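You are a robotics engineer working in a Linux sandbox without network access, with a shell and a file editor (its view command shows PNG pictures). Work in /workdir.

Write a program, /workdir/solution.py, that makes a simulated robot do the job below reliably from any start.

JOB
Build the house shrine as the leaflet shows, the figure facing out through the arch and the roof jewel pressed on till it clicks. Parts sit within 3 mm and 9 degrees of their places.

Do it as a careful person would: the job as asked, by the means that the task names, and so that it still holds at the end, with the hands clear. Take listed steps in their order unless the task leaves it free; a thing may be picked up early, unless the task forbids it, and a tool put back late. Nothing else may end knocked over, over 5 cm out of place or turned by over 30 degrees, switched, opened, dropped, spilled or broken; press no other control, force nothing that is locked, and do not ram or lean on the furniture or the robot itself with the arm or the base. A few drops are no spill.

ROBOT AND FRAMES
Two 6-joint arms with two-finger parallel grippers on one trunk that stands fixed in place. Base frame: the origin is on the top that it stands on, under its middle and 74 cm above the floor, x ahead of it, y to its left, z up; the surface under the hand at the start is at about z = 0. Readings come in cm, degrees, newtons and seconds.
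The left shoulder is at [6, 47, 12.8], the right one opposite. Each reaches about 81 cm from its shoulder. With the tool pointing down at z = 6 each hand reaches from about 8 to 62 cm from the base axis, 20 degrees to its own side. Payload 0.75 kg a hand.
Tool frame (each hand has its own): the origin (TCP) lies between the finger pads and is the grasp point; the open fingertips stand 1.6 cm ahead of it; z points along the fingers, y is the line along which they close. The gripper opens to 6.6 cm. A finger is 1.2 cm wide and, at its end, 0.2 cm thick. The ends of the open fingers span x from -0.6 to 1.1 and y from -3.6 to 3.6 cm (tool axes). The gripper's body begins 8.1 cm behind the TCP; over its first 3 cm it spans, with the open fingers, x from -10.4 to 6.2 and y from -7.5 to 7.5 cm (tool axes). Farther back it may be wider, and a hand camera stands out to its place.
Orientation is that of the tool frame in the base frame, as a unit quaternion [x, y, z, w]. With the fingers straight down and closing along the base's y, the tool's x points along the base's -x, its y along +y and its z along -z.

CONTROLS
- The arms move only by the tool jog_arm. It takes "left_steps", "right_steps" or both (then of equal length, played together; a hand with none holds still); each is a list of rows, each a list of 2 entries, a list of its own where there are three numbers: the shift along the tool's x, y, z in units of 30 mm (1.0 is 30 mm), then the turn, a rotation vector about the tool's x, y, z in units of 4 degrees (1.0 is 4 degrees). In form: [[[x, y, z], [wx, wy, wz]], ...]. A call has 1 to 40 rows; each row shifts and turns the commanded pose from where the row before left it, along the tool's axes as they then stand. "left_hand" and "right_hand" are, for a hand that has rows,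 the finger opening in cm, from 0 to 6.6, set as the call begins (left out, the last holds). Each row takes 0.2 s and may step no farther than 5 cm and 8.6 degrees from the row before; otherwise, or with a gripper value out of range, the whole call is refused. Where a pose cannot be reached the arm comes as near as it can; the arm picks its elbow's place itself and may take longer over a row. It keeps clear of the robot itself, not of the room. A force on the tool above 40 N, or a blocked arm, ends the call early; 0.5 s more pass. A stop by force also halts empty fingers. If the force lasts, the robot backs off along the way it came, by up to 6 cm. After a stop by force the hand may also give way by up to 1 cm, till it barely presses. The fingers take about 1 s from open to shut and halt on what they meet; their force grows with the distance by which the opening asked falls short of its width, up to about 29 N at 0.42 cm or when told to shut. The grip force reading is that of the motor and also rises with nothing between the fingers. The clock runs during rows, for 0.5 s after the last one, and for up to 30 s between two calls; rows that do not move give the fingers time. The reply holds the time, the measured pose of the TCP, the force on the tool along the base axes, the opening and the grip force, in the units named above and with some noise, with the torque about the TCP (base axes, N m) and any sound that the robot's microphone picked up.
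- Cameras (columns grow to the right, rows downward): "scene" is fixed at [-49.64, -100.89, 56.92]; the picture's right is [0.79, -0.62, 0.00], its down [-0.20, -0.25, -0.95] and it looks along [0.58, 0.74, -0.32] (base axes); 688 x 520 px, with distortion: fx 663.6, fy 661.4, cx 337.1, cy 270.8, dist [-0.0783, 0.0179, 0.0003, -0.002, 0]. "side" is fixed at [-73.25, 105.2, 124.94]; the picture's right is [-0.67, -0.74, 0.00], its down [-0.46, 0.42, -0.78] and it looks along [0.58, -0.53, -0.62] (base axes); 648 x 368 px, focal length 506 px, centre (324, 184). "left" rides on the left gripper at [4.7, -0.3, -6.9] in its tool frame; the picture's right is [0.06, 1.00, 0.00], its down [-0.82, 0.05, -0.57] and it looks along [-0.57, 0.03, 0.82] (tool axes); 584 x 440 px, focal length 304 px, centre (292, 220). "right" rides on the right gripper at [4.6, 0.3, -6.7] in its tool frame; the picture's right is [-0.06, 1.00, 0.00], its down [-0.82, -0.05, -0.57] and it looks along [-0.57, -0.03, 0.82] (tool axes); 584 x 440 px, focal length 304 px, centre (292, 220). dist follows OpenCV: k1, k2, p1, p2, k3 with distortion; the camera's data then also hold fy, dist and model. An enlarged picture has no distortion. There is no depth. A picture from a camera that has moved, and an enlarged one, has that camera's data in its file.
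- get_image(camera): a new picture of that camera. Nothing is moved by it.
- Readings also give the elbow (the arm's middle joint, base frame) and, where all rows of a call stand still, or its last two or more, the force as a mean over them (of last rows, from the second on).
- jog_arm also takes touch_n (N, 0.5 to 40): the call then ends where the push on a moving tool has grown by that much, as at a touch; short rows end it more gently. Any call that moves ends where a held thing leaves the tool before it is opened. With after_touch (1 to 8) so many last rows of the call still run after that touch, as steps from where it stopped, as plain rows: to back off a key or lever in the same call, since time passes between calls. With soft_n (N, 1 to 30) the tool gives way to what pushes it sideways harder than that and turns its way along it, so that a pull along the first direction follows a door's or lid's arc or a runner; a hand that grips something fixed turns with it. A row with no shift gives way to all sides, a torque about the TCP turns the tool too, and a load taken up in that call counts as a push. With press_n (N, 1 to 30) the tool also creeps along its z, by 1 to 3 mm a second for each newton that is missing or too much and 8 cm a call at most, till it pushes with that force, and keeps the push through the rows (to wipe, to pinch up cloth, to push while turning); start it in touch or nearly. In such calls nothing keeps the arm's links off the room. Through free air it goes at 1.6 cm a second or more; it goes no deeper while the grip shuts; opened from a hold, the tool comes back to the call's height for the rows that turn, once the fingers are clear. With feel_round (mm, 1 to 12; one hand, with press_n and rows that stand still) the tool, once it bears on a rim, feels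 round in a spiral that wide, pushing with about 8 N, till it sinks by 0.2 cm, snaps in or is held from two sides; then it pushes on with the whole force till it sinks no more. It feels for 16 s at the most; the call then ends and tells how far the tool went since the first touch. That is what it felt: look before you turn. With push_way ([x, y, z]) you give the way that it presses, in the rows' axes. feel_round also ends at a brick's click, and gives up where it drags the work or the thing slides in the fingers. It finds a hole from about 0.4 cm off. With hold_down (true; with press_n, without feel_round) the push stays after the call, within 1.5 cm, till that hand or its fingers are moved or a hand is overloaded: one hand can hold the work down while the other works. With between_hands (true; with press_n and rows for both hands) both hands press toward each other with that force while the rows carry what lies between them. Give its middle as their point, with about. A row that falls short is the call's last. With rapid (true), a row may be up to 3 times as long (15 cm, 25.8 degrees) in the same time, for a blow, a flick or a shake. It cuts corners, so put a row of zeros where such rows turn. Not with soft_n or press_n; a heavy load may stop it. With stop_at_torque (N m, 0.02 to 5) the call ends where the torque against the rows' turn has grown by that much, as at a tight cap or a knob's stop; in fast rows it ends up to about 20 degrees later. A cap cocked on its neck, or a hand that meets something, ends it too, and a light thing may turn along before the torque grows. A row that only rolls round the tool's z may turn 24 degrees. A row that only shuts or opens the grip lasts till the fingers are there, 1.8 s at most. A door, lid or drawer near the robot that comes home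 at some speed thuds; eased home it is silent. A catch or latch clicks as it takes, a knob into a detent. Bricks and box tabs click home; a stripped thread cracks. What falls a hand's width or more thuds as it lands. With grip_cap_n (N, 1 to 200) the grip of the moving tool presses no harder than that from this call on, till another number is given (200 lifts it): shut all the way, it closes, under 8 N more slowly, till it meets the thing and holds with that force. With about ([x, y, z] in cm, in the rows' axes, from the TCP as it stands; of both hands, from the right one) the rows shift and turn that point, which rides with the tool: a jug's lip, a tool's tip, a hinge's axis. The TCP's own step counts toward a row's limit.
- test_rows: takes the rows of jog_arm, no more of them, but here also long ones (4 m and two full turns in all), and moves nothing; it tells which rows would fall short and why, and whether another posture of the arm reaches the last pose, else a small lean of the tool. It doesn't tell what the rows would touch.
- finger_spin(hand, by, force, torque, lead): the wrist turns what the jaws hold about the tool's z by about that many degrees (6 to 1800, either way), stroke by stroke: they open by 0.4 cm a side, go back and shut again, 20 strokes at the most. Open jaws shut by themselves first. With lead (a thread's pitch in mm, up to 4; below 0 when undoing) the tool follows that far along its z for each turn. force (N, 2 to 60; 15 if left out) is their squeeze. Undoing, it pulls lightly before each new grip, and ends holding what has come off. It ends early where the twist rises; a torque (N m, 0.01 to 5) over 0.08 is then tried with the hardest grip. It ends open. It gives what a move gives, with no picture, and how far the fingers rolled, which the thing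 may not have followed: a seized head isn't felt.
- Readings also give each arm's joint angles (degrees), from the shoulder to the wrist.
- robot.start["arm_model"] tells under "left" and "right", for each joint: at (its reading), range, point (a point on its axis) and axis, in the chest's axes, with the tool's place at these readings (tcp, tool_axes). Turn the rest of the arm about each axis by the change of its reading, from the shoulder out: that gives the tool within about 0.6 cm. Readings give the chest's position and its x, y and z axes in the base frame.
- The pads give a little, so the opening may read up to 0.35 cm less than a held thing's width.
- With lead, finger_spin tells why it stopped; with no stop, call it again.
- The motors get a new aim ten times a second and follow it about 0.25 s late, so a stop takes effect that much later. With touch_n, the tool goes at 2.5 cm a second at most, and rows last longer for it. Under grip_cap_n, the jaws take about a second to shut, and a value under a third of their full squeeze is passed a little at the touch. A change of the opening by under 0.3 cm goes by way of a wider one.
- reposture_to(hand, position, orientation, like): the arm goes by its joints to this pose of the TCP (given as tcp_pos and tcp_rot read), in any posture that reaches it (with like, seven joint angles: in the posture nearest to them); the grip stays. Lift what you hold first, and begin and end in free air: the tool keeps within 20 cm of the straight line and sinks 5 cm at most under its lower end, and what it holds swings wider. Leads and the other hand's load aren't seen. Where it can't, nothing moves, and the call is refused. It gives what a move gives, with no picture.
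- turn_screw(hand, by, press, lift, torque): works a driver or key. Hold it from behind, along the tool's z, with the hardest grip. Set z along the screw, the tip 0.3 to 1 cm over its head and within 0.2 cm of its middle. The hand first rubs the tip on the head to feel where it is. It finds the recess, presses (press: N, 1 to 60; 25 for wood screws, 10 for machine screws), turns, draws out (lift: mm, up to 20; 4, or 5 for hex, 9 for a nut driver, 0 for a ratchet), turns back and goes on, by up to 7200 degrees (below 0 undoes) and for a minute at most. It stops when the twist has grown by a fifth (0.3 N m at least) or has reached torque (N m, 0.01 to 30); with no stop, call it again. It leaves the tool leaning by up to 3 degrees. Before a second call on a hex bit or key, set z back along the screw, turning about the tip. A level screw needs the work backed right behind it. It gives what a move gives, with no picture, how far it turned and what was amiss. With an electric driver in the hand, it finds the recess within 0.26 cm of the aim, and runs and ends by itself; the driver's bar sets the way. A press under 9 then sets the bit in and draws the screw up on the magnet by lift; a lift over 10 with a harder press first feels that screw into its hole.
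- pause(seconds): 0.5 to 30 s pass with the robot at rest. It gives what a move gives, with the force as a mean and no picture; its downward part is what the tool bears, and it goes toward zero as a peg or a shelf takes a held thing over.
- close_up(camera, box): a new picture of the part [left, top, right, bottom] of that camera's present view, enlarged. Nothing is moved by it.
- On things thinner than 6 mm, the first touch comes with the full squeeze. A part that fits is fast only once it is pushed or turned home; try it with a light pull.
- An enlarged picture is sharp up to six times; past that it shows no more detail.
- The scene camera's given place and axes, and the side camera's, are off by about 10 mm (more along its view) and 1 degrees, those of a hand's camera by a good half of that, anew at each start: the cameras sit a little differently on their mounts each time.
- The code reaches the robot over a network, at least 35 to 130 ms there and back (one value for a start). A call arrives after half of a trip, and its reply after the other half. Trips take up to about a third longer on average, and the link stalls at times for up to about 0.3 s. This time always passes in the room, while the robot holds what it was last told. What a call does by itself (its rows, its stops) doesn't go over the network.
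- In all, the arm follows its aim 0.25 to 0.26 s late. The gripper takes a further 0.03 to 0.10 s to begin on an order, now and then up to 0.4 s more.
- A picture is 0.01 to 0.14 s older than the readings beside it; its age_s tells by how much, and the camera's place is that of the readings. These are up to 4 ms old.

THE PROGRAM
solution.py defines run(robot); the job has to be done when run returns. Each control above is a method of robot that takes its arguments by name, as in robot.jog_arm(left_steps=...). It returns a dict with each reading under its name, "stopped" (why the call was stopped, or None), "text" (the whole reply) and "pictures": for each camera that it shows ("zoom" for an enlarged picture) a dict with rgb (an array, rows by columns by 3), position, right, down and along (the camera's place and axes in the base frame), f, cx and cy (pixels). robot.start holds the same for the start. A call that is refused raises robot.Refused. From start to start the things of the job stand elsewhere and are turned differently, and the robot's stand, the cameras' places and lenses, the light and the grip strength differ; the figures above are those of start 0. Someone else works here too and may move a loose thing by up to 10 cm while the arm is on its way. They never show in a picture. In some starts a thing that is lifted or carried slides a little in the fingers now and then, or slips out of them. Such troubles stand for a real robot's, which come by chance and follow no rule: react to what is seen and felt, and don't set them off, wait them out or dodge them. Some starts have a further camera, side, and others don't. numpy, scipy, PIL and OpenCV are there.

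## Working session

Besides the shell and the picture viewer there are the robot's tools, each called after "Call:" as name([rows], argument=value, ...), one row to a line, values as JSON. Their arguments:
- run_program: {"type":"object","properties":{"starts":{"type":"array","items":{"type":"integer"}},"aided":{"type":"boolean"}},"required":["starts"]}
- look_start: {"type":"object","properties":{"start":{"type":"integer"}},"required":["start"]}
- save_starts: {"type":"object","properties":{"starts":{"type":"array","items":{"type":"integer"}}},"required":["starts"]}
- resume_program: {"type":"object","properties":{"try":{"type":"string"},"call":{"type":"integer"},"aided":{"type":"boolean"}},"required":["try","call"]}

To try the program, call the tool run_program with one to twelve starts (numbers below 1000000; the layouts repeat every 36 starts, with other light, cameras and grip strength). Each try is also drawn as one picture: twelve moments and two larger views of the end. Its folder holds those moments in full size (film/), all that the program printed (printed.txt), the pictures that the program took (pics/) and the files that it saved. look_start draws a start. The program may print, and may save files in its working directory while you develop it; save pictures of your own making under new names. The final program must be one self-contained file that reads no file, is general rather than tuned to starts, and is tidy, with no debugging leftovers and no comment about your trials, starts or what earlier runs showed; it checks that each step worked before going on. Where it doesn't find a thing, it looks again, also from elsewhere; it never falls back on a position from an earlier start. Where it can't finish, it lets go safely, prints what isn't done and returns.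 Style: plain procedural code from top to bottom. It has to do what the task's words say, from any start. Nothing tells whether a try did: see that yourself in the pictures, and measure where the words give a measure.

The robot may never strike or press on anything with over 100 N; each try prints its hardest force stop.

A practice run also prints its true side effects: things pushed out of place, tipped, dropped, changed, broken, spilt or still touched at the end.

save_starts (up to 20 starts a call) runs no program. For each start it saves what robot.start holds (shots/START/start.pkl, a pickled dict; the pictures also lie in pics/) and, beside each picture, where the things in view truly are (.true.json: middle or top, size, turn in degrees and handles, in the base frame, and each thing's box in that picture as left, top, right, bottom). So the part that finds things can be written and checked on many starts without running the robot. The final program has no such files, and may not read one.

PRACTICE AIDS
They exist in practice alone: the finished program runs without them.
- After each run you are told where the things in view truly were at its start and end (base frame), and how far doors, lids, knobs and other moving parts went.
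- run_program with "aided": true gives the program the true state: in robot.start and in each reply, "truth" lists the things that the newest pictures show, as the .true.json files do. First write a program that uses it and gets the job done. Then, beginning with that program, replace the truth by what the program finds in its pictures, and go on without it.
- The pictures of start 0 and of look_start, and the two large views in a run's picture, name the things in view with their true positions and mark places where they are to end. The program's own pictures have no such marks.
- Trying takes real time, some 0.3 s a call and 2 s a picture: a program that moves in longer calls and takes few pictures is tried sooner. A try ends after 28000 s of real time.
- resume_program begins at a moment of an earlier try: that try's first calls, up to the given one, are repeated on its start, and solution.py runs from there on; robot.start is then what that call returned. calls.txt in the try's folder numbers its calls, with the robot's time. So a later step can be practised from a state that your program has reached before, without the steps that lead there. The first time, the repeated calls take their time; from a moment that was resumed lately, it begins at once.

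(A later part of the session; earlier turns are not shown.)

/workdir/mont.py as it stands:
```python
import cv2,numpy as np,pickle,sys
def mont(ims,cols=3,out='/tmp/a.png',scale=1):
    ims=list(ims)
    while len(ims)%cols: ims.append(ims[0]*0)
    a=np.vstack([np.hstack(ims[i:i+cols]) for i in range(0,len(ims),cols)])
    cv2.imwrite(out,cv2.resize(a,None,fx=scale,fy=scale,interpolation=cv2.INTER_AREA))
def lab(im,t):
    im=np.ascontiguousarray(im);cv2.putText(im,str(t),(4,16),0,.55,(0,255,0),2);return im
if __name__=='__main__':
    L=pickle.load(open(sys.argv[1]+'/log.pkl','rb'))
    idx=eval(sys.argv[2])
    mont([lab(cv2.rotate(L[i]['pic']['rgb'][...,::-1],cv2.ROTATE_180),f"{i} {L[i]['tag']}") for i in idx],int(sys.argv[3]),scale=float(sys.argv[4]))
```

View /workdir/start0/pics/000_side.png

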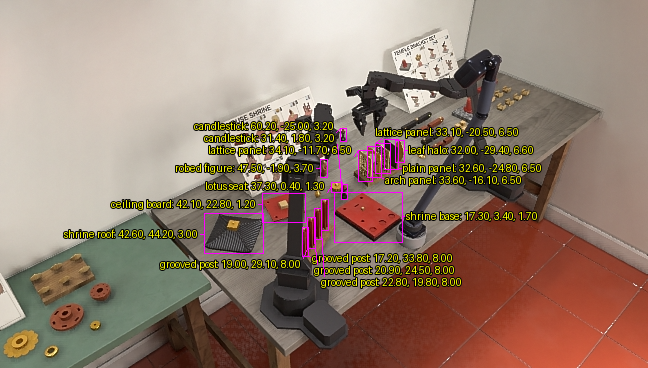

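Call:
run_program(starts=[5,16,7,13,2,23])

```text
start 5: the program ran to its end; ended at 1073 s after 501 calls; force stops 0; side effects: none; picture: runs/024_start5/film.png
truly, at the start (base frame, cm): shrine base middle [40.2, -1.3, 1.7], turned 90.0 degrees; lotus seat middle [22.9, -24.2, 1.3], turned 25.0 degrees; robed figure middle [44.4, -17.0, 3.7], turned 91.0 degrees; leaf halo middle [38.2, -43.0, 6.6], turned 2.0 degrees; lattice panel middle [37.4, -25.3, 6.5], turned 2.0 degrees; arch panel middle [37.6, -29.7, 6.5], turned 2.0 degrees; lattice panel middle [37.8, -34.1, 6.5], turned 2.0 degrees; plain panel middle [38.0, -38.5, 6.5], turned 2.0 degrees; grooved post middle [19.9, 33.0, 8.0], turned -56.0 degrees; grooved post middle [22.7, 28.9, 8.0], turned -56.0 degrees; grooved post middle [25.5, 24.7, 8.0], turned -56.0 degrees; grooved post middle [28.3, 20.6, 8.0], turned -56.0 degrees; ceiling board middle [42.6, 17.6, 1.2], turned -84.0 degrees; shrine roof middle [46.6, 42.0, 3.0], turned 79.0 degrees; candlestick middle [36.2, -15.5, 3.2], turned -149.0 degrees; candlestick middle [26.8, 9.5, 3.2], turned 71.0 degrees
truly, at the end (base frame, cm): shrine base middle [24.5, -5.2, 1.7], turned 101.0 degrees; lotus seat middle [22.9, -24.2, 1.3], turned 25.0 degrees; robed figure middle [44.4, -17.0, 3.7], turned 91.0 degrees; leaf halo middle [37.6, -42.8, 6.6], turned 2.0 degrees; lattice panel middle [20.8, -1.3, 8.3], turned 11.0 degrees; arch panel middle [26.1, -4.8, 8.3], turned -79.0 degrees; lattice panel middle [22.5, -10.1, 8.3], turned 11.0 degrees; plain panel middle [17.3, -6.6, 8.3], turned -79.0 degrees; grooved post middle [18.1, -11.0, 8.4], turned -79.0 degrees; grooved post middle [16.3, -2.2, 8.4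], turned -78.0 degrees; grooved post middle [26.9, -9.3, 8.4], turned -79.0 degrees; grooved post middle [25.2, -0.5, 8.4], turned -79.0 degrees; ceiling board middle [42.6, 17.6, 1.2], turned -84.0 degrees; shrine roof middle [46.6, 42.0, 3.0], turned 79.0 degrees; candlestick middle [36.2, -15.5, 3.2], turned -149.0 degrees; candlestick middle [26.8, 9.5, 3.2], turned 71.0 degrees
built 8  po. po. po. po. pl. la. la. ar. 1073.2 cpu 233

start 16: the program ran to its end; ended at 1056 s after 478 calls; force stops 0; side effects: none; picture: runs/024_start16/film.png
truly, at the start (base frame, cm): shrine base middle [28.5, -6.6, 1.7], turned -174.0 degrees; lotus seat middle [44.9, -11.9, 1.3], turned 13.0 degrees; robed figure middle [40.6, -47.3, 3.7], turned 166.0 degrees; leaf halo middle [39.8, -38.6, 6.6], turned -3.0 degrees; lattice panel middle [40.6, -20.9, 6.5], turned -3.0 degrees; arch panel middle [40.4, -25.3, 6.5], turned -3.0 degrees; lattice panel middle [40.2, -29.7, 6.5], turned -3.0 degrees; plain panel middle [40.0, -34.1, 6.5], turned -3.0 degrees; grooved post middle [14.5, 31.3, 8.0], turned -70.0 degrees; grooved post middle [16.2, 26.6, 8.0], turned -70.0 degrees; grooved post middle [17.9, 21.9, 8.0], turned -70.0 degrees; grooved post middle [19.6, 17.2, 8.0], turned -70.0 degrees; ceiling board middle [39.3, 22.5, 1.2], turned -86.0 degrees; shrine roof middle [39.2, 41.0, 3.0], turned 96.0 degrees; candlestick middle [32.8, -44.1, 3.2], turned 62.0 degrees; candlestick middle [52.1, -37.7, 3.2], turned 64.0 degrees
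truly, at the end (base frame, cm): shrine base middle [22.6, -4.7, 1.7], turned -163.0 degrees; lotus seat middle [44.9, -11.9, 1.3], turned 13.0 degrees; robed figure middle [40.6, -47.3, 3.7], turned 166.0 degrees; leaf halo middle [39.6, -38.4, 6.6], turned -3.0 degrees; lattice panel middle [19.2, -8.9, 8.3], turned -72.0 degrees; arch panel middle [22.3, -3.3, 8.3], turned -163.0 degrees; lattice panel middle [27.9, -6.2, 8.3], turned 108.0 degrees; plain panel middle [24.9, -11.9, 8.3], turned -163.0 degrees; grooved post middle [29.2, -10.5, 8.4], turned -73.0 degrees; grooved post middle [20.6, -13.3, 8.4], turned -73.0 degrees; grooved post middle [26.5, -2.0, 8.4], turned -73.0 degrees; grooved post middle [17.9, -4.7, 8.4], turned -72.0 degrees; ceiling board middle [39.3, 22.5, 1.2], turned -86.0 degrees; shrine roof middle [39.2, 41.0, 3.0], turned 96.0 degrees; candlestick middle [32.8, -44.1, 3.2], turned 62.0 degrees; candlestick middle [52.1, -37.7, 3.2], turned 64.0 degrees
built 8  po. po. po. po. pl. la. la. ar. 1056.2 cpu 232

start 7: the program ran to its end; ended at 1191 s after 498 calls; force stops 4, the hardest at 41 N; side effects: shrine roof is still touched; shrine finial is still touched; picture: runs/024_start7/film.png
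truly, at the start (base frame, cm): shrine base middle [34.2, -1.3, 1.7], turned -95.0 degrees; lotus seat middle [48.8, -39.4, 1.3], turned -5.0 degrees; robed figure middle [50.5, -12.4, 3.7], turned 46.0 degrees; leaf halo middle [38.5, -39.9, 6.6], turned 3.0 degrees; lattice panel middle [37.6, -22.2, 6.5], turned 3.0 degrees; arch panel middle [37.8, -26.6, 6.5], turned 3.0 degrees; lattice panel middle [38.0, -31.0, 6.5], turned 3.0 degrees; plain panel middle [38.3, -35.4, 6.5], turned 3.0 degrees; grooved post middle [20.9, 35.4, 8.0], turned -90.0 degrees; grooved post middle [20.9, 30.4, 8.0], turned -90.0 degrees; grooved post middle [20.9, 25.4, 8.0], turned -90.0 degrees; grooved post middle [21.0, 20.4, 8.0], turned -90.0 degrees; ceiling board middle [40.9, 16.1, 1.2], turned 176.0 degrees; shrine roof middle [51.5, 40.7, 3.0], turned -66.0 degrees; candlestick middle [54.8, -31.6, 3.2], turned 110.0 degrees; candlestick middle [25.8, -17.3, 3.2], turned 128.0 degrees
truly, at the end (base frame, cm): shrine base middle [24.4, -4.1, 1.7], turned -86.0 degrees; lotus seat middle [48.8, -39.4, 1.3], turned -5.0 degrees; robed figure middle [50.5, -12.4, 3.7], turned 46.0 degrees; leaf halo middle [38.5, -39.9, 6.6], turned 3.0 degrees; lattice panel middle [37.6, -22.2, 6.5], turned 3.0 degrees; arch panel middle [37.8, -26.6, 6.5], turned 3.0 degrees; lattice panel middle [38.0, -31.0, 6.5], turned 3.0 degrees; plain panel middle [38.3, -35.4, 6.5], turned 3.0 degrees; grooved post middle [23.2, -7.8, 8.4], turned 94.0 degrees; grooved post middle [22.6, 1.2, 8.4], turned 4.0 degrees; grooved post middle [32.2, -7.2, 8.4], turned -86.0 degrees; grooved post middle [31.6, 1.8, 8.4], turned -86.0 degrees; ceiling board middle [27.3, -2.1, 15.7], turned -87.0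 degrees; shrine roof middle [27.3, -2.1, 18.5], turned 93.0 degrees; candlestick middle [54.8, -31.6, 3.2], turned 110.0 degrees; candlestick middle [25.8, -17.3, 3.2], turned 128.0 degrees
 whole_job
    seat_part(name)
    ~~~~~~~~~^^^^^^
  File "solution.py", line 1953, in seat_part
    raise Trouble('the %s is not in its seat' % name)
<run_path>.Trouble: the jewel is not in its seat

built 6  po. po. po. po. ce. ro. jex 1190.8 cpu 268

start 13: the program ran to its end; ended at 1621 s after 586 calls; force stops 2, the hardest at 40 N; side effects: shrine finial is still touched; picture: runs/024_start13/film.png
truly, at the start (base frame, cm): shrine base middle [39.7, -1.1, 1.7], turned -98.0 degrees; lotus seat middle [15.1, -5.0, 1.3], turned -154.0 degrees; robed figure middle [58.6, -21.3, 3.7], turned -144.0 degrees; leaf halo middle [34.6, -41.9, 6.6], turned 4.0 degrees; lattice panel middle [33.4, -24.2, 6.5], turned 4.0 degrees; arch panel middle [33.7, -28.5, 6.5], turned 4.0 degrees; lattice panel middle [34.0, -32.9, 6.5], turned 4.0 degrees; plain panel middle [34.3, -37.3, 6.5], turned 4.0 degrees; grooved post middle [22.1, 32.7, 8.0], turned -115.0 degrees; grooved post middle [20.0, 28.2, 8.0], turned -115.0 degrees; grooved post middle [17.9, 23.7, 8.0], turned -115.0 degrees; grooved post middle [15.7, 19.2, 8.0], turned -115.0 degrees; ceiling board middle [37.0, 21.7, 1.2], turned -109.0 degrees; shrine roof middle [44.3, 42.1, 3.0], turned 22.0 degrees; candlestick middle [50.3, -15.6, 3.2], turned 150.0 degrees; candlestick middle [31.3, -13.3, 3.2], turned 36.0 degrees
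truly, at the end (base frame, cm): shrine base middle [22.1, -4.7, 1.7], turned -75.0 degrees; lotus seat middle [11.7, -29.6, 1.3], turned 142.0 degrees; robed figure middle [58.6, -21.3, 3.7], turned -144.0 degrees; leaf halo middle [34.8, -42.3, 6.6], turned 4.0 degrees; lattice panel middle [33.6, -24.9, 6.5], turned 4.0 degrees; arch panel middle [33.8, -28.8, 6.5], turned 4.0 degrees; lattice panel middle [34.1, -33.1, 6.5], turned 4.0 degrees; plain panel middle [34.4, -37.5, 6.5], turned 4.0 degrees; grooved post middle [23.6, -15.9, 2.3], turned -165.0 degrees; grooved post middle [20.4, -3.3, 4.0], turned 7.0 degrees; grooved post middle [33.3, -12.4, 2.5], turned 9.0 degrees; grooved post middle [34.2, -0.7, 0.9], turned 24.0 degrees; ceiling board middle [28.8, -16.4, 4.0], turned 111.0 degrees; shrine roof middle [28.9, -17.0, 6.8], turned -161.0 degrees; candlestick middle [50.3, -15.6, 3.2], turned 150.0 degrees; candlestick middle [30.6, -12.9, 2.0], turned 9.0 degrees
     ~~~~~~~^^^^^^
  File "solution.py", line 1716, in seat_of
    return THINGS['base'] @ moved(seat, np.mean(found - meant, axis=0)) @ flat(0, 0, 0, turn)
           ~~~~~~^^^^^^^^
KeyError: 'base'

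built 6  po. po. po. po. ce. ro. je 1620.5 cpu 412

start 2: the program ran to its end; ended at 961 s after 400 calls; force stops 0; side effects: none; picture: runs/024_start2/film.png
truly, at the start (base frame, cm): shrine base middle [36.1, 2.6, 1.7], turned -85.0 degrees; lotus seat middle [20.5, -34.9, 1.3], turned 40.0 degrees; robed figure middle [15.1, -2.4, 3.7], turned -69.0 degrees; leaf halo middle [30.5, -38.0, 6.6], turned -1.0 degrees; lattice panel middle [30.9, -20.2, 6.5], turned -1.0 degrees; arch panel middle [30.8, -24.6, 6.5], turned -1.0 degrees; lattice panel middle [30.7, -29.0, 6.5], turned -1.0 degrees; plain panel middle [30.6, -33.4, 6.5], turned -1.0 degrees; grooved post middle [26.6, 32.5, 8.0], turned -79.0 degrees; grooved post middle [27.6, 27.6, 8.0], turned -79.0 degrees; grooved post middle [28.5, 22.7, 8.0], turned -79.0 degrees; grooved post middle [29.5, 17.8, 8.0], turned -79.0 degrees; ceiling board middle [43.9, 22.2, 1.2], turned -81.0 degrees; shrine roof middle [49.1, 41.4, 3.0], turned -165.0 degrees; candlestick middle [31.8, -48.9, 3.2], turned -7.0 degrees; candlestick middle [50.6, -6.8, 3.2], turned 44.0 degrees
truly, at the end (base frame, cm): shrine base middle [28.4, -2.8, 1.7], turned -74.0 degrees; lotus seat middle [31.0, -2.1, 3.7], turned 106.0 degrees; robed figure middle [31.0, -2.1, 7.8], turned -76.0 degrees; leaf halo middle [33.8, -1.3, 7.0], turned 105.0 degrees; lattice panel middle [30.9, -20.4, 6.5], turned -2.0 degrees; arch panel middle [30.8, -24.8, 6.5], turned -2.0 degrees; lattice panel middle [30.7, -29.0, 6.5], turned -2.0 degrees; plain panel middle [30.5, -33.4, 6.5], turned -2.0 degrees; grooved post middle [26.6, 32.5, 8.0], turned -79.0 degrees; grooved post middle [27.6, 27.6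, 8.0], turned -79.0 degrees; grooved post middle [28.5, 22.7, 8.0], turned -79.0 degrees; grooved post middle [29.5, 17.8, 8.0], turned -79.0 degrees; ceiling board middle [43.9, 22.2, 1.2], turned -81.0 degrees; shrine roof middle [49.1, 41.4, 3.0], turned -165.0 degrees; candlestick middle [20.4, 0.2, 5.0], turned -81.0 degrees; candlestick middle [23.1, -9.5, 5.0], turned 59.0 degrees
built 7  ha. lo. fi. bo. ca. ca. li. 961.2 cpu 216

start 23: the program ran to its end; ended at 1010 s after 404 calls; force stops 0; side effects: none; picture: runs/024_start23/film.png
truly, at the start (base frame, cm): shrine base middle [28.1, -0.3, 1.7], turned 99.0 degrees; lotus seat middle [27.8, -34.0, 1.3], turned -149.0 degrees; robed figure middle [49.0, 1.3, 3.7], turned 106.0 degrees; leaf halo middle [38.6, -30.9, 6.6], turned 4.0 degrees; lattice panel middle [37.3, -13.2, 6.5], turned 4.0 degrees; arch panel middle [37.6, -17.6, 6.5], turned 4.0 degrees; lattice panel middle [37.9, -21.9, 6.5], turned 4.0 degrees; plain panel middle [38.3, -26.3, 6.5], turned 4.0 degrees; grooved post middle [24.0, 41.2, 8.0], turned -67.0 degrees; grooved post middle [26.0, 36.6, 8.0], turned -67.0 degrees; grooved post middle [28.0, 32.0, 8.0], turned -67.0 degrees; grooved post middle [30.0, 27.4, 8.0], turned -67.0 degrees; ceiling board middle [44.2, 18.8, 1.2], turned 26.0 degrees; shrine roof middle [55.7, 44.2, 3.0], turned 45.0 degrees; candlestick middle [33.5, -40.7, 3.2], turned -132.0 degrees; candlestick middle [15.4, -21.7, 3.2], turned 102.0 degrees
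truly, at the end (base frame, cm): shrine base middle [22.5, -4.9, 1.7], turned 110.0 degrees; lotus seat middle [20.0, -5.8, 3.7], turned 21.0 degrees; robed figure middle [20.0, -5.7, 7.8], turned 112.0 degrees; leaf halo middle [16.7, -7.1, 7.0], turned 111.0 degrees; lattice panel middle [37.2, -13.3, 6.5], turned 4.0 degrees; arch panel middle [37.5, -17.6, 6.5], turned 4.0 degrees; lattice panel middle [37.8, -22.0, 6.5], turned 4.0 degrees; plain panel middle [38.1, -26.3, 6.5], turned 4.0 degrees; grooved post middle [24.0, 41.2, 8.0], turned -67.0 degrees; grooved post middle [26.0, 36.6, 8.0], turned -67.0 degrees; grooved post middle [28.0, 32.0, 8.0], turned -67.0 degrees; grooved post middle [30.0, 27.4, 8.0], turned -67.0 degrees; ceiling board middle [44.2, 18.8, 1.2], turned 26.0 degrees; shrine roof middle [55.7, 44.2, 3.0], turned 45.0 degrees; candlestick middle [27.2, 2.3, 5.0], turned -81.0 degrees; candlestick middle [30.7, -7.1, 5.0], turned -133.0 degrees
built 7  ha. lo. fi. bo. ca. ca. li. 1009.8 cpu 222
```

```bash
cd /workdir; cp -r src src_024; sed -n '/===== jewel/,$p' runs/024_start7/trace.txt | cut -c1-330 | head -70
```

```text
 904.1 #358 ===== jewel
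 919.5 #362   sight 48 jewel left True share 0.98 suits 0.84 [-0.03  0.04  0.04 -0.01  0.03 -0.  ]
 921.1 #363   poise 1 [-0.14  0.02  2.73  2.05  6.43  0.37] q [ 84.  13. 112. -30.  56.  86.]
 922.8 #364     sink 1.70: 1.80 [0.03 0.33 1.78 3.87 0.46] fz 1.8
 924.4 #365     sink 0.60: 0.59 [-0.   -0.1   0.68  1.6  -0.13] fz 0.8
 926.1 #366     sink -0.01: 0.03 [ 0.08  0.06  0.09 -0.09 -0.06] fz 2.2
 928.1 #367   grasped jewel left gap 2.11 33.2 tilt 24
 940.6 #372   gauge 49 jewel ++ OK 0.67 [0.51 0.79] moved [ 0.08 -0.03 -0.14 -0.37  0.72  0.04] off [-0.01 -0.07  3.22 -0.28  0.61  0.  ] sd [0.69 0.72 0.54]
 944.7 #374   poise 2 [-0.09 -0.07  2.27  0.17 -0.74 -0.12] q [67. 23. 55.  2. 76. -5.]
 946.6 #375     sink 1.90: 2.06 [ 0.14 -0.18  0.41 -0.8  -0.05] fz 1.9
 948.6 #376     sink 1.90: 1.81 [-0.05  0.16  0.05 -0.53 -0.04] fz 1.9
 950.5 #377     sink 1.90: 1.79 [-0.    0.03  0.24 -0.5  -0.16] fz 2.6
 958.1 #381   gauge 50 jewel +++ OK 0.74 [0.78 0.95 0.64] moved [-0.19 -0.04  0.18 -0.01  0.14  0.05] off [-0.22 -0.08  1.82  0.14 -0.12  0.  ] sd [0.47 0.49 0.45]
 963.4 #382     sink 1.60: 1.82 [-0.09  0.04  0.17 -0.61  0.1 ] fz 3.2
 966.3 #383     sink 0.55: 0.20 [-0.09 -0.1   0.03  0.03 -0.37] fz -3.0
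 966.3 #384    !! None ["left joints allow a turn about the tool's z of: [170.0, -180.0]", 'heard: snap']
 968.0 #384     sink -0.20: -0.02 [ 0.11  0.02  0.21 -0.78 -0.34] fz 9.3
 969.6 #385     sink -0.30: -0.03 [ 0.19  0.02  0.16 -1.03 -0.35] fz 10.2
 971.3 #386     sink -0.45: -0.03 [ 0.17  0.02  0.25 -1.27 -0.23] fz 11.4
 971.3 #388   gauge 51 jewel ++ OK 0.70 [0.92 0.6 ] moved [-0.12 -0.01  0.04 -0.14  0.75 -0.02] off [ 0.01  0.05  0.02  0.1  -0.52 -0.  ] sd [0.48 0.48 0.47]
 975.4 #389     press 6 [-0.02  0.09  0.02] [0.6, -0.5, 11.4] 0
 977.2 #390     press 11 [-0.02  0.06  0.01] [2.7, -5.7, 20.9] 0
 978.8 #391     press 16 [-0.08  0.34 -0.1 ] [2.2, -7.5, 25.6] 0
 980.5 #392     press 21 [-0.1   0.63 -0.35] [2.9, -4.9, 30.2] 0
 980.5 #393    !! stopped in row 5 (left hand): the force on the tool passed its limit at 40 N (the readings are from after the stop); the commanded pose is now the measured one ["left joints allow a turn about the tool's z of: [170.0, -180.0]", 'heard: pop', 'stops so far: 1, the hardest at 40 N', 'stopped in row 5 (left hand):
 982.0 #393 the left arm was stopped: stopped in row 5 (left hand): the force on the tool passed its limit at 40 N (the readings are from after the stop); the commanded pose is now the measured one
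 994.6 #398   examined base [24.27 -4.38 -0.03] -86.5 2 share 0.86 suits 0.40
1005.4 #402   gauge 53 jewel ++ OK 0.69 [0.95 0.47] moved [ 0.12 -0.24  0.24 -0.63  0.88  0.01] off [ 0.13 -0.48  3.44 -0.54  0.88  0.  ] sd [0.7  0.75 0.54]
1009.4 #404   poise 2 [-0.11  0.06  2.7   0.16 -1.07  0.2 ] q [66. 22. 59.  2. 72. -5.]
1011.2 #405     sink 1.90: 2.10 [ 0.07 -0.17  0.43 -0.77 -0.03] fz 1.9
1013.1 #406     sink 1.90: 1.64 [-0.06  0.2   0.07 -0.68  0.09] fz 1.4
1015.0 #407     sink 1.90: 2.09 [ 0.05 -0.    0.28 -0.8  -0.07] fz 1.5
1020.3 #411   gauge 54 jewel +++ OK 0.68 [0.85 0.67 0.54] moved [ 0.06  0.01  0.02 -0.01  0.04  0.03] off [ 0.09 -0.05  1.96  0.1  -0.63 -0.  ] sd [0.47 0.51 0.45]
1024.5 #412     sink 1.60: 1.40 [ 0.04 -0.09  0.01 -0.38 -0.05] fz 2.5
1027.4 #413     sink 0.55: 0.80 [ 0.13 -0.02  0.15 -0.79  0.02] fz 9.9
1029.1 #414     sink 0.40: 0.77 [ 0.18 -0.01  0.37 -1.26 -0.01] fz 11.2
1030.7 #415     sink 0.22: 0.75 [ 0.25  0.01  0.53 -1.99  0.05] fz 13.0
1030.7 #417   gauge 55 jewel ++ OK 0.61 [0.95 0.48] moved [-0.01  0.02  0.07 -0.4   1.46  0.01] off [ 0.24  0.05  0.82  0.14 -0.53 -0.  ] sd [0.49 0.51 0.47]
1030.7 #417   >> insert False
1034.9 #420   gauge 56 jewel ++ OK 0.59 [1.   0.46] moved [-0.03 -0.03 -0.02 -0.11 -0.22  0.03] off [ 0.05  0.01  2.89 -0.07 -0.44 -0.  ] sd [0.71 0.73 0.57]
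1034.9 #420   poise 0 [ 0.04 -0.01  2.29 -0.07 -0.44 -0.  ] q [67. 21. 61.  2. 70. -5.]
1039.1 #421     sink 1.90: 2.12 [ 0.07 -0.04  0.21 -0.06  0.06] fz 1.3
1040.9 #422     sink 1.90: 1.71 [-0.01  0.04 -0.11  0.05  0.02] fz 1.3
1042.8 #423     sink 1.90: 1.82 [ 0.01  0.08 -0.03 -0.02  0.03] fz 1.4
1042.8 #425   gauge 57 jewel ++ OK 0.63 [1.  0.5] moved [0.04 0.   0.01 0.04 0.08 0.01] off [0.06 0.1  1.82 0.01 0.05 0.  ] sd [0.5  0.51 0.47]
1047.2 #426     sink 1.60: 1.68 [ 0.05  0.03 -0.14  0.21 -0.12] fz 0.5
1050.1 #427     sink 0.55: 0.35 [-0.03  0.03 -0.45  0.59  0.14] fz 2.5
1051.8 #428     sink -0.05: 0.02 [ 0.11  0.06 -0.4   0.26 -0.03] fz 3.4
1053.4 #429     sink -0.30: 0.02 [ 0.13  0.07 -0.38  0.1  -0.03] fz 9.3
1055.1 #430     sink -0.45: -0.00 [ 0.1   0.04 -0.29 -0.14  0.1 ] fz 11.6
1055.1 #432   gauge 58 jewel ++ OK 0.59 [1.   0.44] moved [-0.09  0.04  0.02  0.03 -0.01 -0.  ] off [-0.02  0.09  0.03 -0.26 -0.15 -0.  ] sd [0.49 0.51 0.49]
1058.7 #433     press 6 [-0.01  0.07 -0.02] [0.5, -3.4, 15.9] 0
1060.4 #434     press 11 [-0.04  0.14 -0.  ] [1.7, -5.8, 22.2] 0
1062.0 #435     press 16 [-0.07  0.31  0.05] [3.3, -7.2, 29.4] 0
1063.7 #436     press 21 [-0.05  0.5   0.03] [3.5, -7.7, 34.1] 0
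1063.7 #437    !! stopped in row 4 (left hand): the force on the tool passed its limit at 41 N (the readings are from after the stop); the commanded pose is now the measured one ["left joints allow a turn about the tool's z of: [170.0, -180.0]", 'stops so far: 2, the hardest at 41 N', 'stopped in row 4 (left hand): the force on 
1065.0 #437 the left arm was stopped: stopped in row 4 (left hand): the force on the tool passed its limit at 41 N (the readings are from after the stop); the commanded pose is now the measured one
1079.0 #442   examined base [24.3  -4.34 -0.04] -86.6 2 share 0.88 suits 0.53
1090.0 #446   gauge 60 jewel ++ OK 0.53 [0.49 0.56] moved [ 0.44 -0.24 -0.16 -0.16 -0.32 -0.04] off [ 0.5  -0.34  3.1  -0.26 -0.49  0.  ] sd [0.68 0.78 0.54]
1094.8 #448   poise 2 [-0.12  0.01  2.02  0.05 -0.12 -0.11] q [ 63.  22.  59.  11.  73. -24.]
1096.7 #449     sink 1.90: 1.81 [ 0.1  -0.19  0.17 -0.08  0.08] fz 0.3
1098.6 #450     sink 1.90: 2.11 [-0.05  0.08  0.01 -0.2  -0.23] fz 1.8
1100.5 #451     sink 1.90: 1.88 [-0.06  0.07 -0.02  0.07  0.18] fz 3.1
1108.0 #455   gauge 61 jewel +++ OK 0.59 [0.59 1.   0.44] moved [-0.12 -0.01  0.08  0.09  0.07  0.02] off [-0.17  0.02  1.8   0.02  0.2  -0.  ] sd [0.47 0.5  0.45]
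1112.8 #456     sink 1.60: 1.65 [-0.03 -0.02  0.01 -0.21 -0.3 ] fz 2.1
1115.7 #457     sink 0.55: 0.53 [ 0.    0.05 -0.03 -0.14 -0.07] fz 0.9
1117.4 #458     sink 0.13: 0.09 [ 0.1   0.02  0.04 -0.21  0.07] fz 5.5
1119.0 #459     sink -0.30: 0.11 [ 0.19  0.03  0.08 -0.98  0.21] fz 9.8
1120.7 #460     sink -0.44: 0.11 [ 0.23  0.03  0.21 -1.31  0.35] fz 12.7
1120.7 #462   gauge 62 jewel ++ OK 0.59 [0.96 0.44] moved [-0.14 -0.    0.01  0.1   0.3  -0.02] off [ 0.03  0.02  0.12  0.32 -1.01 -0.  ] sd [0.48 0.5  0.47]
```

```bash
cd /workdir && sed -n '/===== jewel/,$p' runs/024_start13/trace.txt | cut -c1-330 | head -60
```

```text
1056.9 #420 ===== jewel
1077.8 #425   sight 54 jewel right True share 1.00 suits 0.85 [ 0.18 -0.01 -0.04  0.   -0.01  0.  ]
1083.2 #429   poise 4 [-0.12  0.15  2.77 -3.53 -1.37  0.16] q [40. 28. 85. -2. 59. 10.]
1084.8 #430     sink 1.70: 1.75 [-0.09  0.04 -2.62 -0.97  0.03] fz 0.7
1086.5 #431     sink 0.60: 0.66 [-0.02  0.05 -1.03 -0.7   0.22] fz 1.2
1088.1 #432     sink 0.06: 0.07 [ 0.04  0.12 -0.24 -0.42  0.04] fz 1.1
1090.2 #433   grasped jewel right gap 2.11 32.5 tilt 12
1103.2 #439   gauge 55 jewel ++ OK 0.63 [0.69 0.57] moved [-0.03 -0.25 -0.    0.27 -0.94 -0.08] off [-0.28 -0.4   2.32  0.11 -1.88  0.  ] sd [0.66 0.68 0.54]
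1107.8 #441   poise 2 [ 0.01 -0.03  2.28  0.72  0.48  0.06] q [ 62.  16.  64.   9.  90. -42.]
1109.7 #442     sink 1.90: 2.11 [-0.06  0.04  0.97  0.36  0.22] fz 1.9
1111.6 #443     sink 1.90: 1.47 [ 0.02 -0.05  0.12  0.46 -0.15] fz 2.8
1113.4 #444     sink 1.90: 1.80 [-0.   -0.05  0.17  0.63  0.09] fz 2.0
1119.7 #448   gauge 56 jewel +++ OK 0.71 [0.58 0.88 0.71] moved [-0.01  0.02  0.01 -0.01  0.14 -0.01] off [-0.01 -0.11  1.76  0.06  0.69 -0.  ] sd [0.46 0.48 0.45]
1124.6 #449     sink 1.60: 1.82 [0.05 0.03 0.4  0.65 0.12] fz 2.4
1127.5 #450     sink 0.55: 0.67 [-0.04 -0.04  0.2   0.34 -0.03] fz 3.1
1129.2 #451     sink 0.27: 0.36 [-0.03 -0.02  0.18  0.34 -0.15] fz 2.0
1129.2 #452    !! None ["right joints allow a turn about the tool's z of: [220.0, -130.0]", 'heard: snap']
1130.8 #452     sink -0.04: 0.02 [-0.04 -0.03  0.19  0.34 -0.13] fz 7.7
1132.5 #453     sink -0.30: 0.03 [-0.09 -0.01  0.57  0.79 -0.08] fz 9.7
1134.1 #454     sink -0.45: 0.02 [-0.12 -0.03  0.8   1.26 -0.  ] fz 12.0
1134.1 #456   gauge 57 jewel ++ OK 0.81 [0.94 0.73] moved [ 0.07  0.04 -0.03  0.05  0.36 -0.03] off [-0.01  0.03 -0.02  0.85  1.61  0.  ] sd [0.49 0.54 0.48]
1138.3 #457     press 6 [ 0.02 -0.07 -0.01] [1.7, 3.2, 13.7] 0
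1140.0 #458     press 11 [ 0.07 -0.22  0.01] [2.3, 7.0, 18.6] 0
1141.6 #459     press 16 [ 0.1  -0.26 -0.03] [1.9, 5.8, 23.7] 0
1143.3 #460     press 21 [ 0.17 -0.5  -0.3 ] [1.3, 4.5, 24.5] 0
1144.9 #461     press 26 [ 0.08 -0.6  -0.23] [3.1, 6.3, 34.3] 0
1144.9 #462    !! stopped in row 5 (right hand): the force on the tool passed its limit at 40 N (the readings are from after the stop); the commanded pose is now the measured one ["right joints allow a turn about the tool's z of: [210.0, -130.0]", 'heard: pop', 'stops so far: 1, the hardest at 40 N', 'stopped in row 5 (right han
1146.7 #462 the right arm was stopped: stopped in row 5 (right hand): the force on the tool passed its limit at 40 N (the readings are from after the stop); the commanded pose is now the measured one
1160.6 #467   examined base [22.24 -4.93 -0.07] -75.1 2 share 0.57 suits 0.25
1181.0 #471 base peak 0.20 [22. -5.] 1181.0 2
1193.0 #475   examined base [22.28 -4.9  -0.  ] -75.1 2 share 0.64 suits 0.20
1193.0 #475 base peak 0.22 [23.5 -1.5] 1193.0 4
1209.1 #479   examined base [23.3  -2.6  -0.01] -91.9 2 share 0.26 suits 0.05
1209.1 #479 base peak 0.23 [24.5 -4. ] 1209.1 6
1227.0 #483   examined base [22.2  -4.94 -0.06] -75.2 2 share 0.64 suits 0.23
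1269.4 #493 base peak 0.22 [23.5 -6.5] 1269.4 13
1285.4 #497   examined base [22.84 -6.86  0.01] -74.6 2 share 0.53 suits 0.31
1297.0 #501   gauge 63 jewel ++ OK 0.50 [0.55 0.45] moved [-0.07 -0.17  0.3   0.16  0.07 -0.12] off [-0.28 -0.01  2.55 -0.12 -0.57 -0.  ] sd [0.66 0.75 0.55]
1302.0 #503   poise 2 [0.04 0.06 2.37 0.52 0.64 0.03] q [ 60.  13.  69.   9.  89. -45.]
1303.8 #504     sink 1.90: 1.99 [-0.04 -0.02  0.5   0.32  0.23] fz 1.8
1305.7 #505     sink 1.90: 1.70 [-0.05 -0.09  0.06  0.45 -0.2 ] fz 1.9
1307.6 #506     sink 1.90: 1.71 [ 0.11 -0.05  0.05  0.12  0.03] fz 3.0
1313.9 #510   gauge 64 jewel +++ OK 0.56 [0.57 0.76 0.48] moved [-0.01  0.02  0.1   0.02 -0.04 -0.  ] off [ 0.1  -0.1   1.75  0.    0.18  0.  ] sd [0.47 0.51 0.46]
1319.3 #511     sink 1.60: 1.69 [0.02 0.02 0.15 0.56 0.15] fz 1.7
1322.2 #512     sink 0.55: 0.82 [-0.27  0.01  0.55  0.6  -0.16] fz 8.7
1323.8 #513     sink 0.42: 0.62 [-0.26 -0.02  0.55  0.6   0.01] fz 2.0
1325.5 #514     sink 0.22: 0.30 [-0.19 -0.07  0.44  0.37  0.03] fz 2.3
1327.2 #515     sink -0.10: -0.05 [-0.26  0.    0.56  0.6   0.13] fz 8.6
1328.8 #516     sink -0.30: -0.05 [-0.3   0.04  0.65  0.67  0.12] fz 9.2
1330.5 #517     sink -0.45: -0.06 [-0.29  0.03  0.83  0.81  0.1 ] fz 10.5
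1330.5 #519   gauge 65 jewel ++ OK 0.56 [0.64 0.52] moved [ 0.26  0.04  0.01 -0.04  0.96  0.02] off [ 0.06  0.08 -0.03  0.79  1.77  0.  ] sd [0.49 0.53 0.51]
1334.7 #520     press 6 [ 0.05 -0.08 -0.  ] [-0.8, -1.2, 11.1] 0
1334.7 #521    !! None ["right joints allow a turn about the tool's z of: [220.0, -120.0]", 'heard: snap', 'stops so far: 1, the hardest at 40 N']
1336.4 #521     press 11 [ 0.08 -0.16 -0.  ] [0.5, 2.8, 19.2] 0
1338.0 #522     press 16 [ 0.14 -0.33 -0.02] [-0.8, 2.9, 24.2] 0
1338.0 #523    !! None ["right joints allow a turn about the tool's z of: [220.0, -120.0]", 'heard: pop', 'stops so far: 1, the hardest at 40 N']
1339.7 #523     press 21 [ 0.15 -0.62 -0.04] [0.1, 1.2, 30.7] 0
1341.4 #524     press 26 [ 0.18 -0.95 -0.13] [-0.6, -1.9, 28.8] 0
1341.4 #525    !! stopped in row 5 (right hand): the force on the tool passed its limit at 40 N (the readings are from after the stop); the commanded pose is now the measured one ["right joints allow a turn about the tool's z of: [220.0, -120.0]", 'stops so far: 2, the hardest at 40 N', 'stopped in row 5 (right hand): the force 
1343.5 #525 the right arm was stopped: stopped in row 5 (right hand): the force on the tool passed its limit at 40 N (the readings are from after the stop); the commanded pose is now the measured one
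```

View /workdir/runs/024_start7/film.png

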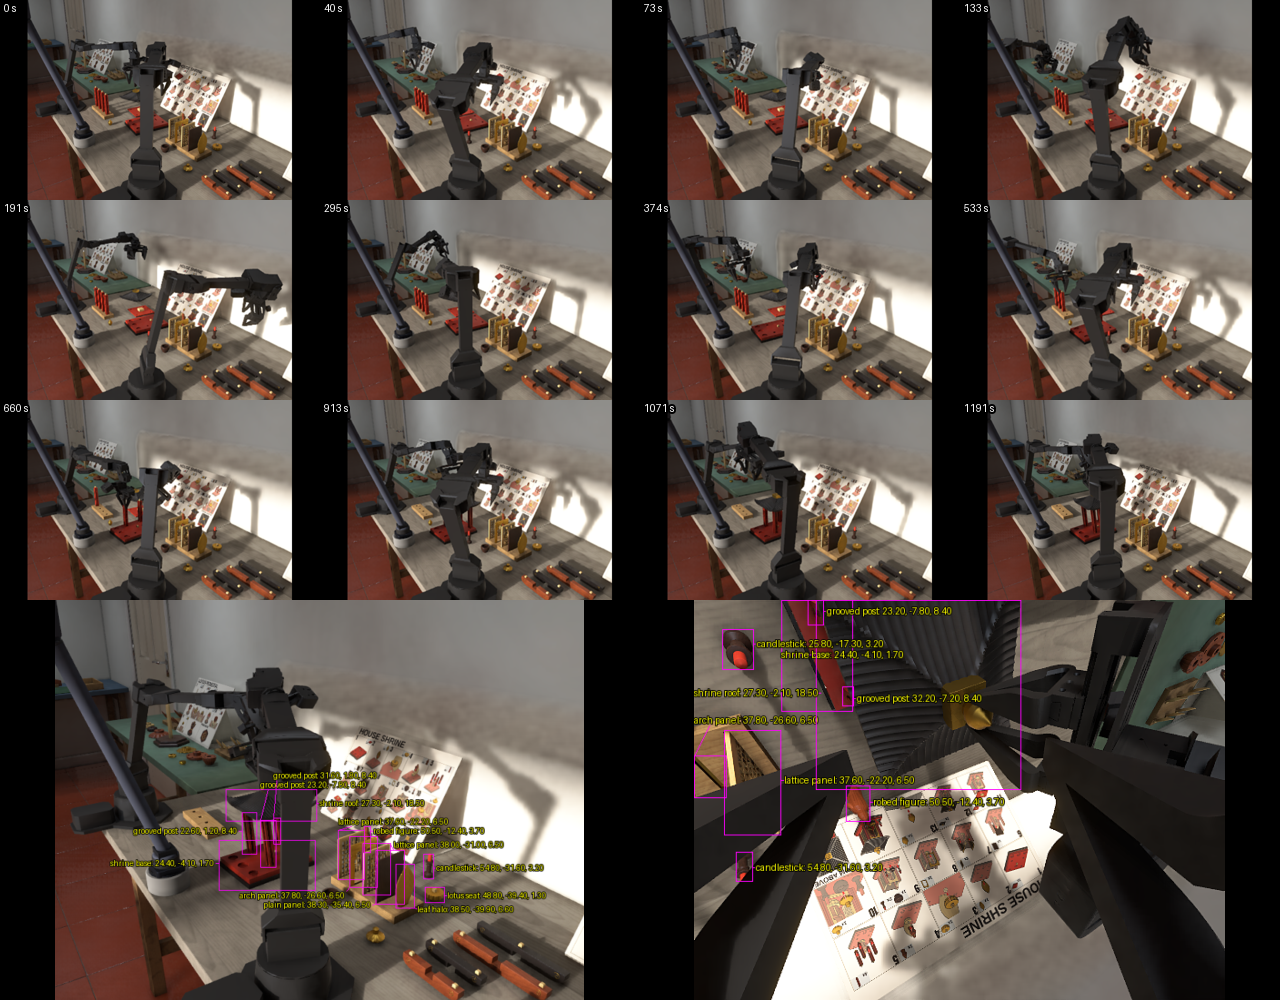

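```bash
cd /workdir && cat dev.py; ls runs/024_start7/rec | tail -30; grep -h "heard" runs/024_start*/trace.txt | grep -o "heard: [a-z, ]*" | sort | uniq -c
```

```text
import pickle,glob,os,json
def load(names):
    for n in names: exec(compile(open(f'/workdir/src/{n}.py').read(),n,'exec'),globals())
load([os.path.basename(f)[:-3] for f in sorted(glob.glob('/workdir/src/*.py'))])
from mont import mont,lab
np.set_printoptions(precision=2,suppress=True,linewidth=170)
def white(im):
    a=im[:200].reshape(-1,3).astype(np.float32);k=(a.max(1)-a.min(1)<.25*a.mean(1))&(a.mean(1)>60)&(a.mean(1)<200)
    return np.median(a[k],0) if k.sum()>500 else np.float32([125,122,116])
def mkview(p,hand=(),w=None):
    R=np.c_[p['right'],p['down'],p['along']];U,_,V=np.linalg.svd(R)
    return dict(T=pose(p['position'],U@V),f=p['f'],c=np.array([p['cx'],p['cy']]),img=p['rgb'],layers={},hand=list(hand),white=white(p['rgb']) if w is None else w)
def draw(view,model,T,others=(),im=None,col=(0,255,0),k=1,spacing=4):
    if im is None: im=cv2.resize(view['img'][...,::-1],None,fx=k,fy=k,interpolation=cv2.INTER_CUBIC)
    m=outline(view,model,T,list(others)+view['hand'],spacing)
    for u in project(view,apply(T,m['points']))*k-.5:
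        if 0<=u[0]<im.shape[1]-1 and 0<=u[1]<im.shape[0]-1: im[int(round(u[1])),int(round(u[0]))]=col
    return im
def fit_dims(build,P,free,views,poses,reaches=(8,5,3,2.5,2),prior=None,others=None,sig=.5):
    "joint fit of dimensions and one pose per view"
    P=dict(P);P0=dict(P);poses=list(poses);G=list(poses);prior=spread(2,8) if prior is None else prior
    nf=len(free)
    for reach in reaches:
        M=build(P);dM=[build({**P,k:P[k]+1e-3}) for k in free]
        n=nf+6*len(views);H=np.zeros((n,n));g=np.zeros(n);info=[]
        for i,k in enumerate(free): H[i,i]+=1/sig**2; g[i]+=(P0[k]-P[k])/sig**2
        for v,view in enumerate(views):
            T=poses[v];m=outline(view,M,T,view['hand']+(others(v,T) if others else []),4);tg,w=match(view,m,T,reach)
            pts=apply(T,m['points']);miss=np.sum((tg-project(view,pts))*m['across'],1)
            Jp=pixel_rates(view,pts,m['across'],T[:3,3])
            J=np.zeros((len(miss),n));J[:,nf+6*v:nf+6*v+6]=Jp
            for i,Mi in enumerate(dM):
                p=np.array([Mi[s[0]]['points'][s[1]]*(1-t)+Mi[s[0]]['points'][s[2]]*t for s,t in zip(m['source'],m['t'])])
                J[:,i]=np.sum(((p-m['points'])/1e-3)@T[:3,:3].T*Jp[:,:3],1)
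            ww=w/(1+(miss/(.4*reach))**2)**2/4
            H+=J.T@(J*ww[:,None]);g+=J.T@(ww*miss)
            s=slice(nf+6*v,nf+6*v+6);H[s,s]+=prior;g[s]+=prior@between(T,G[v])
            info.append(round(float(np.mean(w*(abs(miss)<1.5))),2))
        x=np.linalg.solve(H,g)
        for i,k in enumerate(free): P[k]+=x[i]
        poses=[nudge(T,x[nf+6*v:nf+6*v+6]) for v,T in enumerate(poses)]
    sd=np.sqrt(np.diag(np.linalg.inv(H)))
    print({k:f'{P[k]:.3f}({sd[i]:.3f})' for i,k in enumerate(free)},info)
    return P,poses
def pnp(view,obj,pix):
    K=np.array([[view['f'],0,view['c'][0]],[0,view['f'],view['c'][1]],[0,0,1]])
    ok,r,t=cv2.solvePnP(np.array(obj,float),np.array(pix,float),K,None,flags=cv2.SOLVEPNP_SQPNP)
    return view['T']@pose(t.ravel(),from_vec(r.ravel()))
def search2d(view,model,T,radius=40,others=()):
    m=outline(view,model,T,list(others)+view['hand']);at=project(view,apply(T,m['points']))
    off,raw=edge_strength(view,m,at,radius*1.45);raw=raw/(raw+.05)
    g=np.arange(-radius,radius+1,2.);S=np.stack(np.meshgrid(g,g),-1).reshape(-1,2)
    k=np.clip(np.round((S@m['across'].T-off[0])/(off[1]-off[0])).astype(int),0,len(off)-1)
    s=S[raw[np.arange(len(at)),k].mean(1).argmax()]
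    c=apply(T,m['points']).mean(0);r=from_vec(np.cross(unit(c-view['T'][:3,3]),unit(rays(view,project(view,c)+s))))
    e=view['T'][:3,3];return pose(e-r@e,r)@T
def fit_dims2(build,P,free,groups,poses,prior,reaches=(8,5,3,2.5,2),sig=.5,guess=None,others=None):
    "groups: list of lists of views sharing one pose; build(P,view)"
    P=dict(P);P0=dict(P);poses=list(poses);G=list(guess or poses);nf=len(free)
    for reach in reaches:
        n=nf+6*len(groups);H=np.zeros((n,n));g=np.zeros(n);info=[]
        for i,k in enumerate(free): H[i,i]+=1/sig**2; g[i]+=(P0[k]-P[k])/sig**2
        for v,grp in enumerate(groups):
            T=poses[v];s=slice(nf+6*v,nf+6*v+6);H[s,s]+=prior;g[s]+=prior@between(T,G[v]);sh=[]
            for view in grp:
                M=build(P,view);dM=[build({**P,k:P[k]+1e-3},view) for k in free]
                m=outline(view,M,T,view['hand']+(others(view,T) if others else []),4)
                if len(m['t'])<3: continue
                tg,w=match(view,m,T,reach)
                pts=apply(T,m['points']);miss=np.sum((tg-project(view,pts))*m['across'],1)
                Jp=pixel_rates(view,pts,m['across'],T[:3,3])
                J=np.zeros((len(miss),n));J[:,s]=Jp
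                for i,Mi in enumerate(dM):
                    p=np.array([Mi[s_[0]]['points'][s_[1]]*(1-t)+Mi[s_[0]]['points'][s_[2]]*t for s_,t in zip(m['source'],m['t'])])
                    J[:,i]=np.sum(((p-m['points'])/1e-3)@T[:3,:3].T*Jp[:,:3],1)
                ww=w/(1+(miss/(.4*reach))**2)**2/4
                H+=J.T@(J*ww[:,None]);g+=J.T@(ww*miss);sh.append(np.mean(w*(abs(miss)<1.5)))
            info.append(round(float(np.mean(sh)),2))
        x=np.linalg.solve(H,g)
        for i,k in enumerate(free): P[k]+=x[i]
        poses=[nudge(T,x[nf+6*v:nf+6*v+6]) for v,T in enumerate(poses)]
    sd=np.sqrt(np.diag(np.linalg.inv(H)))
    print(' '.join(f'{k}={P[k]:.3f}({sd[i]:.3f})' for i,k in enumerate(free)),info)
    return P,poses
def readT(r,h): return pose(r[h+'_tcp_pos'],Rotation.from_quat(r[h+'_tcp_rot']).as_matrix())
DEG=np.array([1,1,1,57.296,57.296,57.296])
MOUNT0={h:pose((4.7,-0.28*s,-6.85),Rotation.from_euler('ZYZ',[176.55*s,35.1,-90],degrees=True).as_matrix()) for h,s in SIDE.items()}
def fit_mount(ls,h):
    "ls: log entries; returns camera pose in tool frame"
    T=None
    vs=[]
    for l in ls:
        v=mkview(l['pic']);v['T']=np.eye(4);v['img']=v['img'][:265];vs.append((v,l['r'][h+'_finger_gap']))
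    F=[solid(apply(inv(MOUNT0[h]),p['points']),'black',False) for p in fingers(vs[0][1],False)]
    T,s,_=locate([v for v,g in vs],F,np.eye(4),spread((.4,.4,.8),.5))
    return MOUNT0[h]@inv(T),s
def restore(path):
    "load a log of e6 kind: sets ARM/SHOULDER/THINGS, returns log with usable views"
    L=pickle.load(open(path if path.endswith('.pkl') else path+'/log.pkl','rb'))
    for h in SIDE: ARM[h].update(L['ARM'][h]); SHOULDER[h][:]=L['SHOULDER'][h]
    THINGS.clear(); THINGS.update(L['THINGS'])
    for k in ('views','close'):
        for v in L.get(k) or []:
            v['layers']={}; v['hand']=[(fingers(v['gap']),forward(v['arm'],v['read']+ARM[v['arm']]['offset']))]
    return L
_LOGS={}
def closeup(s,i,run='015'):
    "view i of a start, and the pose of its part"
    if (s,run) not in _LOGS: _LOGS[s,run]=restore(f'runs/{run}_start{s}')
    L=_LOGS[s,run];v=L['close'][i]
    for h in SIDE: ARM[h].update(L['ARM'][h]); SHOULDER[h][:]=L['SHOULDER'][h]
    if 'P' not in v:
        if v['held']:
            tool=forward(other(v['arm']),v['partner']);v['P']=tool@v['held'][1];v['hand']=v['hand']+[(fingers(v['pgap']),tool)]
        elif v['own']: v['P']=v['hand'][0][1]@v['own'][1]
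        else: v['P']=L['THINGS'].get(v['name'],v['T0'])
    return v,v['P']
def rect(v,T,w,z0,z1,k=80,axis=None,off=0,step=.5):
    e=apply(inv(T),v['T'][:3,3]);n=unit(e*(1,1,0)) if axis is None else np.array(axis,float)*np.sign(np.dot(axis,e));u=np.cross((0,0,1),n)
    X,Z=np.meshgrid(np.arange(-w,w,1/k)+.5/k,np.arange(z1,z0,-1/k)-.5/k)
    im=sample(v['img'][...,::-1].copy(),project(v,apply(T,X[...,None]*u+Z[...,None]*np.array([0,0,1])+n*off)))
    im=np.uint8(255*(im/255.)**.75);g=im.copy()
    for x in np.arange(-np.floor(w),w,step): cv2.line(g,(int((x+w)*k),0),(int((x+w)*k),im.shape[0]),(0,255,0) if abs(x-round(x))<.01 else (255,200,0))
    for z in np.arange(np.ceil(z0),z1,step):
        cv2.line(g,(0,int((z1-z)*k)),(im.shape[1],int((z1-z)*k)),(0,255,0) if abs(z-round(z))<.01 else (255,200,0))
    im=cv2.addWeighted(im,.65,g,.35,0)
    for z in np.arange(np.ceil(z0),z1): cv2.putText(im,'%d'%z,(2,int((z1-z)*k)-2),0,.45,(255,255,255))
    cv2.putText(im,'el%d'%np.degrees(np.arcsin(unit(e-(0,0,(z0+z1)/2))[2])),(im.shape[1]-60,14),0,.5,(0,0,255),2)
    return im
def row(ims,out='/tmp/a.png',width=1900):
    rows,cur=[],[]
    for im in ims:
        if cur and sum(i.shape[1]+4 for i in cur)+im.shape[1]>width: rows.append(cur);cur=[]
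        cur.append(im)
    rows.append(cur);R=[]
    for r in rows:
        H=max(i.shape[0] for i in r);a=np.hstack([cv2.copyMakeBorder(i,0,H-i.shape[0]+4,0,4,0) for i in r]);R.append(cv2.copyMakeBorder(a,0,0,0,max(0,width+4-a.shape[1]),0)[:,:width+4])
    cv2.imwrite(out,np.vstack(R))
def shrink(v,P,scale=30):
    k=min(1,scale*norm(P[:3,3]-v['T'][:3,3])/v['f'])
    return dict(v,img=cv2.resize(v['img'],None,fx=k,fy=k,interpolation=cv2.INTER_AREA),f=v['f']*k,c=v['c']*k,layers={})
def rec(run,n):
    "load a recorded gauge/sight: restores the state, returns the record with usable views"
    R=pickle.load(open(glob.glob(f'/workdir/runs/{run}/rec/{n:03d}_*')[0],'rb'));S=pickle.loads(R['state'])
    for h in SIDE: ARM[h].update(S['ARM'][h]); SHOULDER[h][:]=S['SHOULDER'][h]
    for k in ('THINGS','STORED','ROOM'): globals()[k].clear(); globals()[k].update(S[k])
    for v in R['views']:
        v['img']=cv2.imdecode(v['img'],1);v['layers']={};v['hand']=[(fingers(v['gap']),forward(v['arm'],v['read']+ARM[v['arm']]['offset']))]
    return R
def regauge(run,n,k=1):
    R=rec(run,n);part=gauge(R['h'],R['name'],R['views'],R['guess'],R['doubt'],R['yaws']);ims=[]
    for v in R['views']:
        sh=(whole('base',[R['name']]),THINGS['base']);T=part['T'] if part else R['guess'];M=SHAPES[kind_of(R['name'])];F=(fingers(ARM[R['h']]['gap']),ARM[R['h']]['tool'])
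        im=draw(v,*sh,[(M,T),F],col=(255,255,0),k=k);ims.append(draw(v,M,T,[sh,F],im=im,k=k))
    return R,part,ims
037_gauge_post4.pkl
038_sight_ceiling.pkl
039_gauge_ceiling.pkl
040_gauge_ceiling.pkl
041_gauge_ceiling.pkl
042_gauge_ceiling.pkl
043_sight_roof.pkl
044_gauge_roof.pkl
045_gauge_roof.pkl
046_gauge_roof.pkl
047_gauge_roof.pkl
048_sight_jewel.pkl
049_gauge_jewel.pkl
050_gauge_jewel.pkl
051_gauge_jewel.pkl
052_examine_base.pkl
053_gauge_jewel.pkl
054_gauge_jewel.pkl
055_gauge_jewel.pkl
056_gauge_jewel.pkl
057_gauge_jewel.pkl
058_gauge_jewel.pkl
059_examine_base.pkl
060_gauge_jewel.pkl
061_gauge_jewel.pkl
062_gauge_jewel.pkl
063_examine_base.pkl
064_gauge_jewel.pkl
065_gauge_jewel.pkl
066_gauge_jewel.pkl
      3 heard: pop
      3 heard: snap
```

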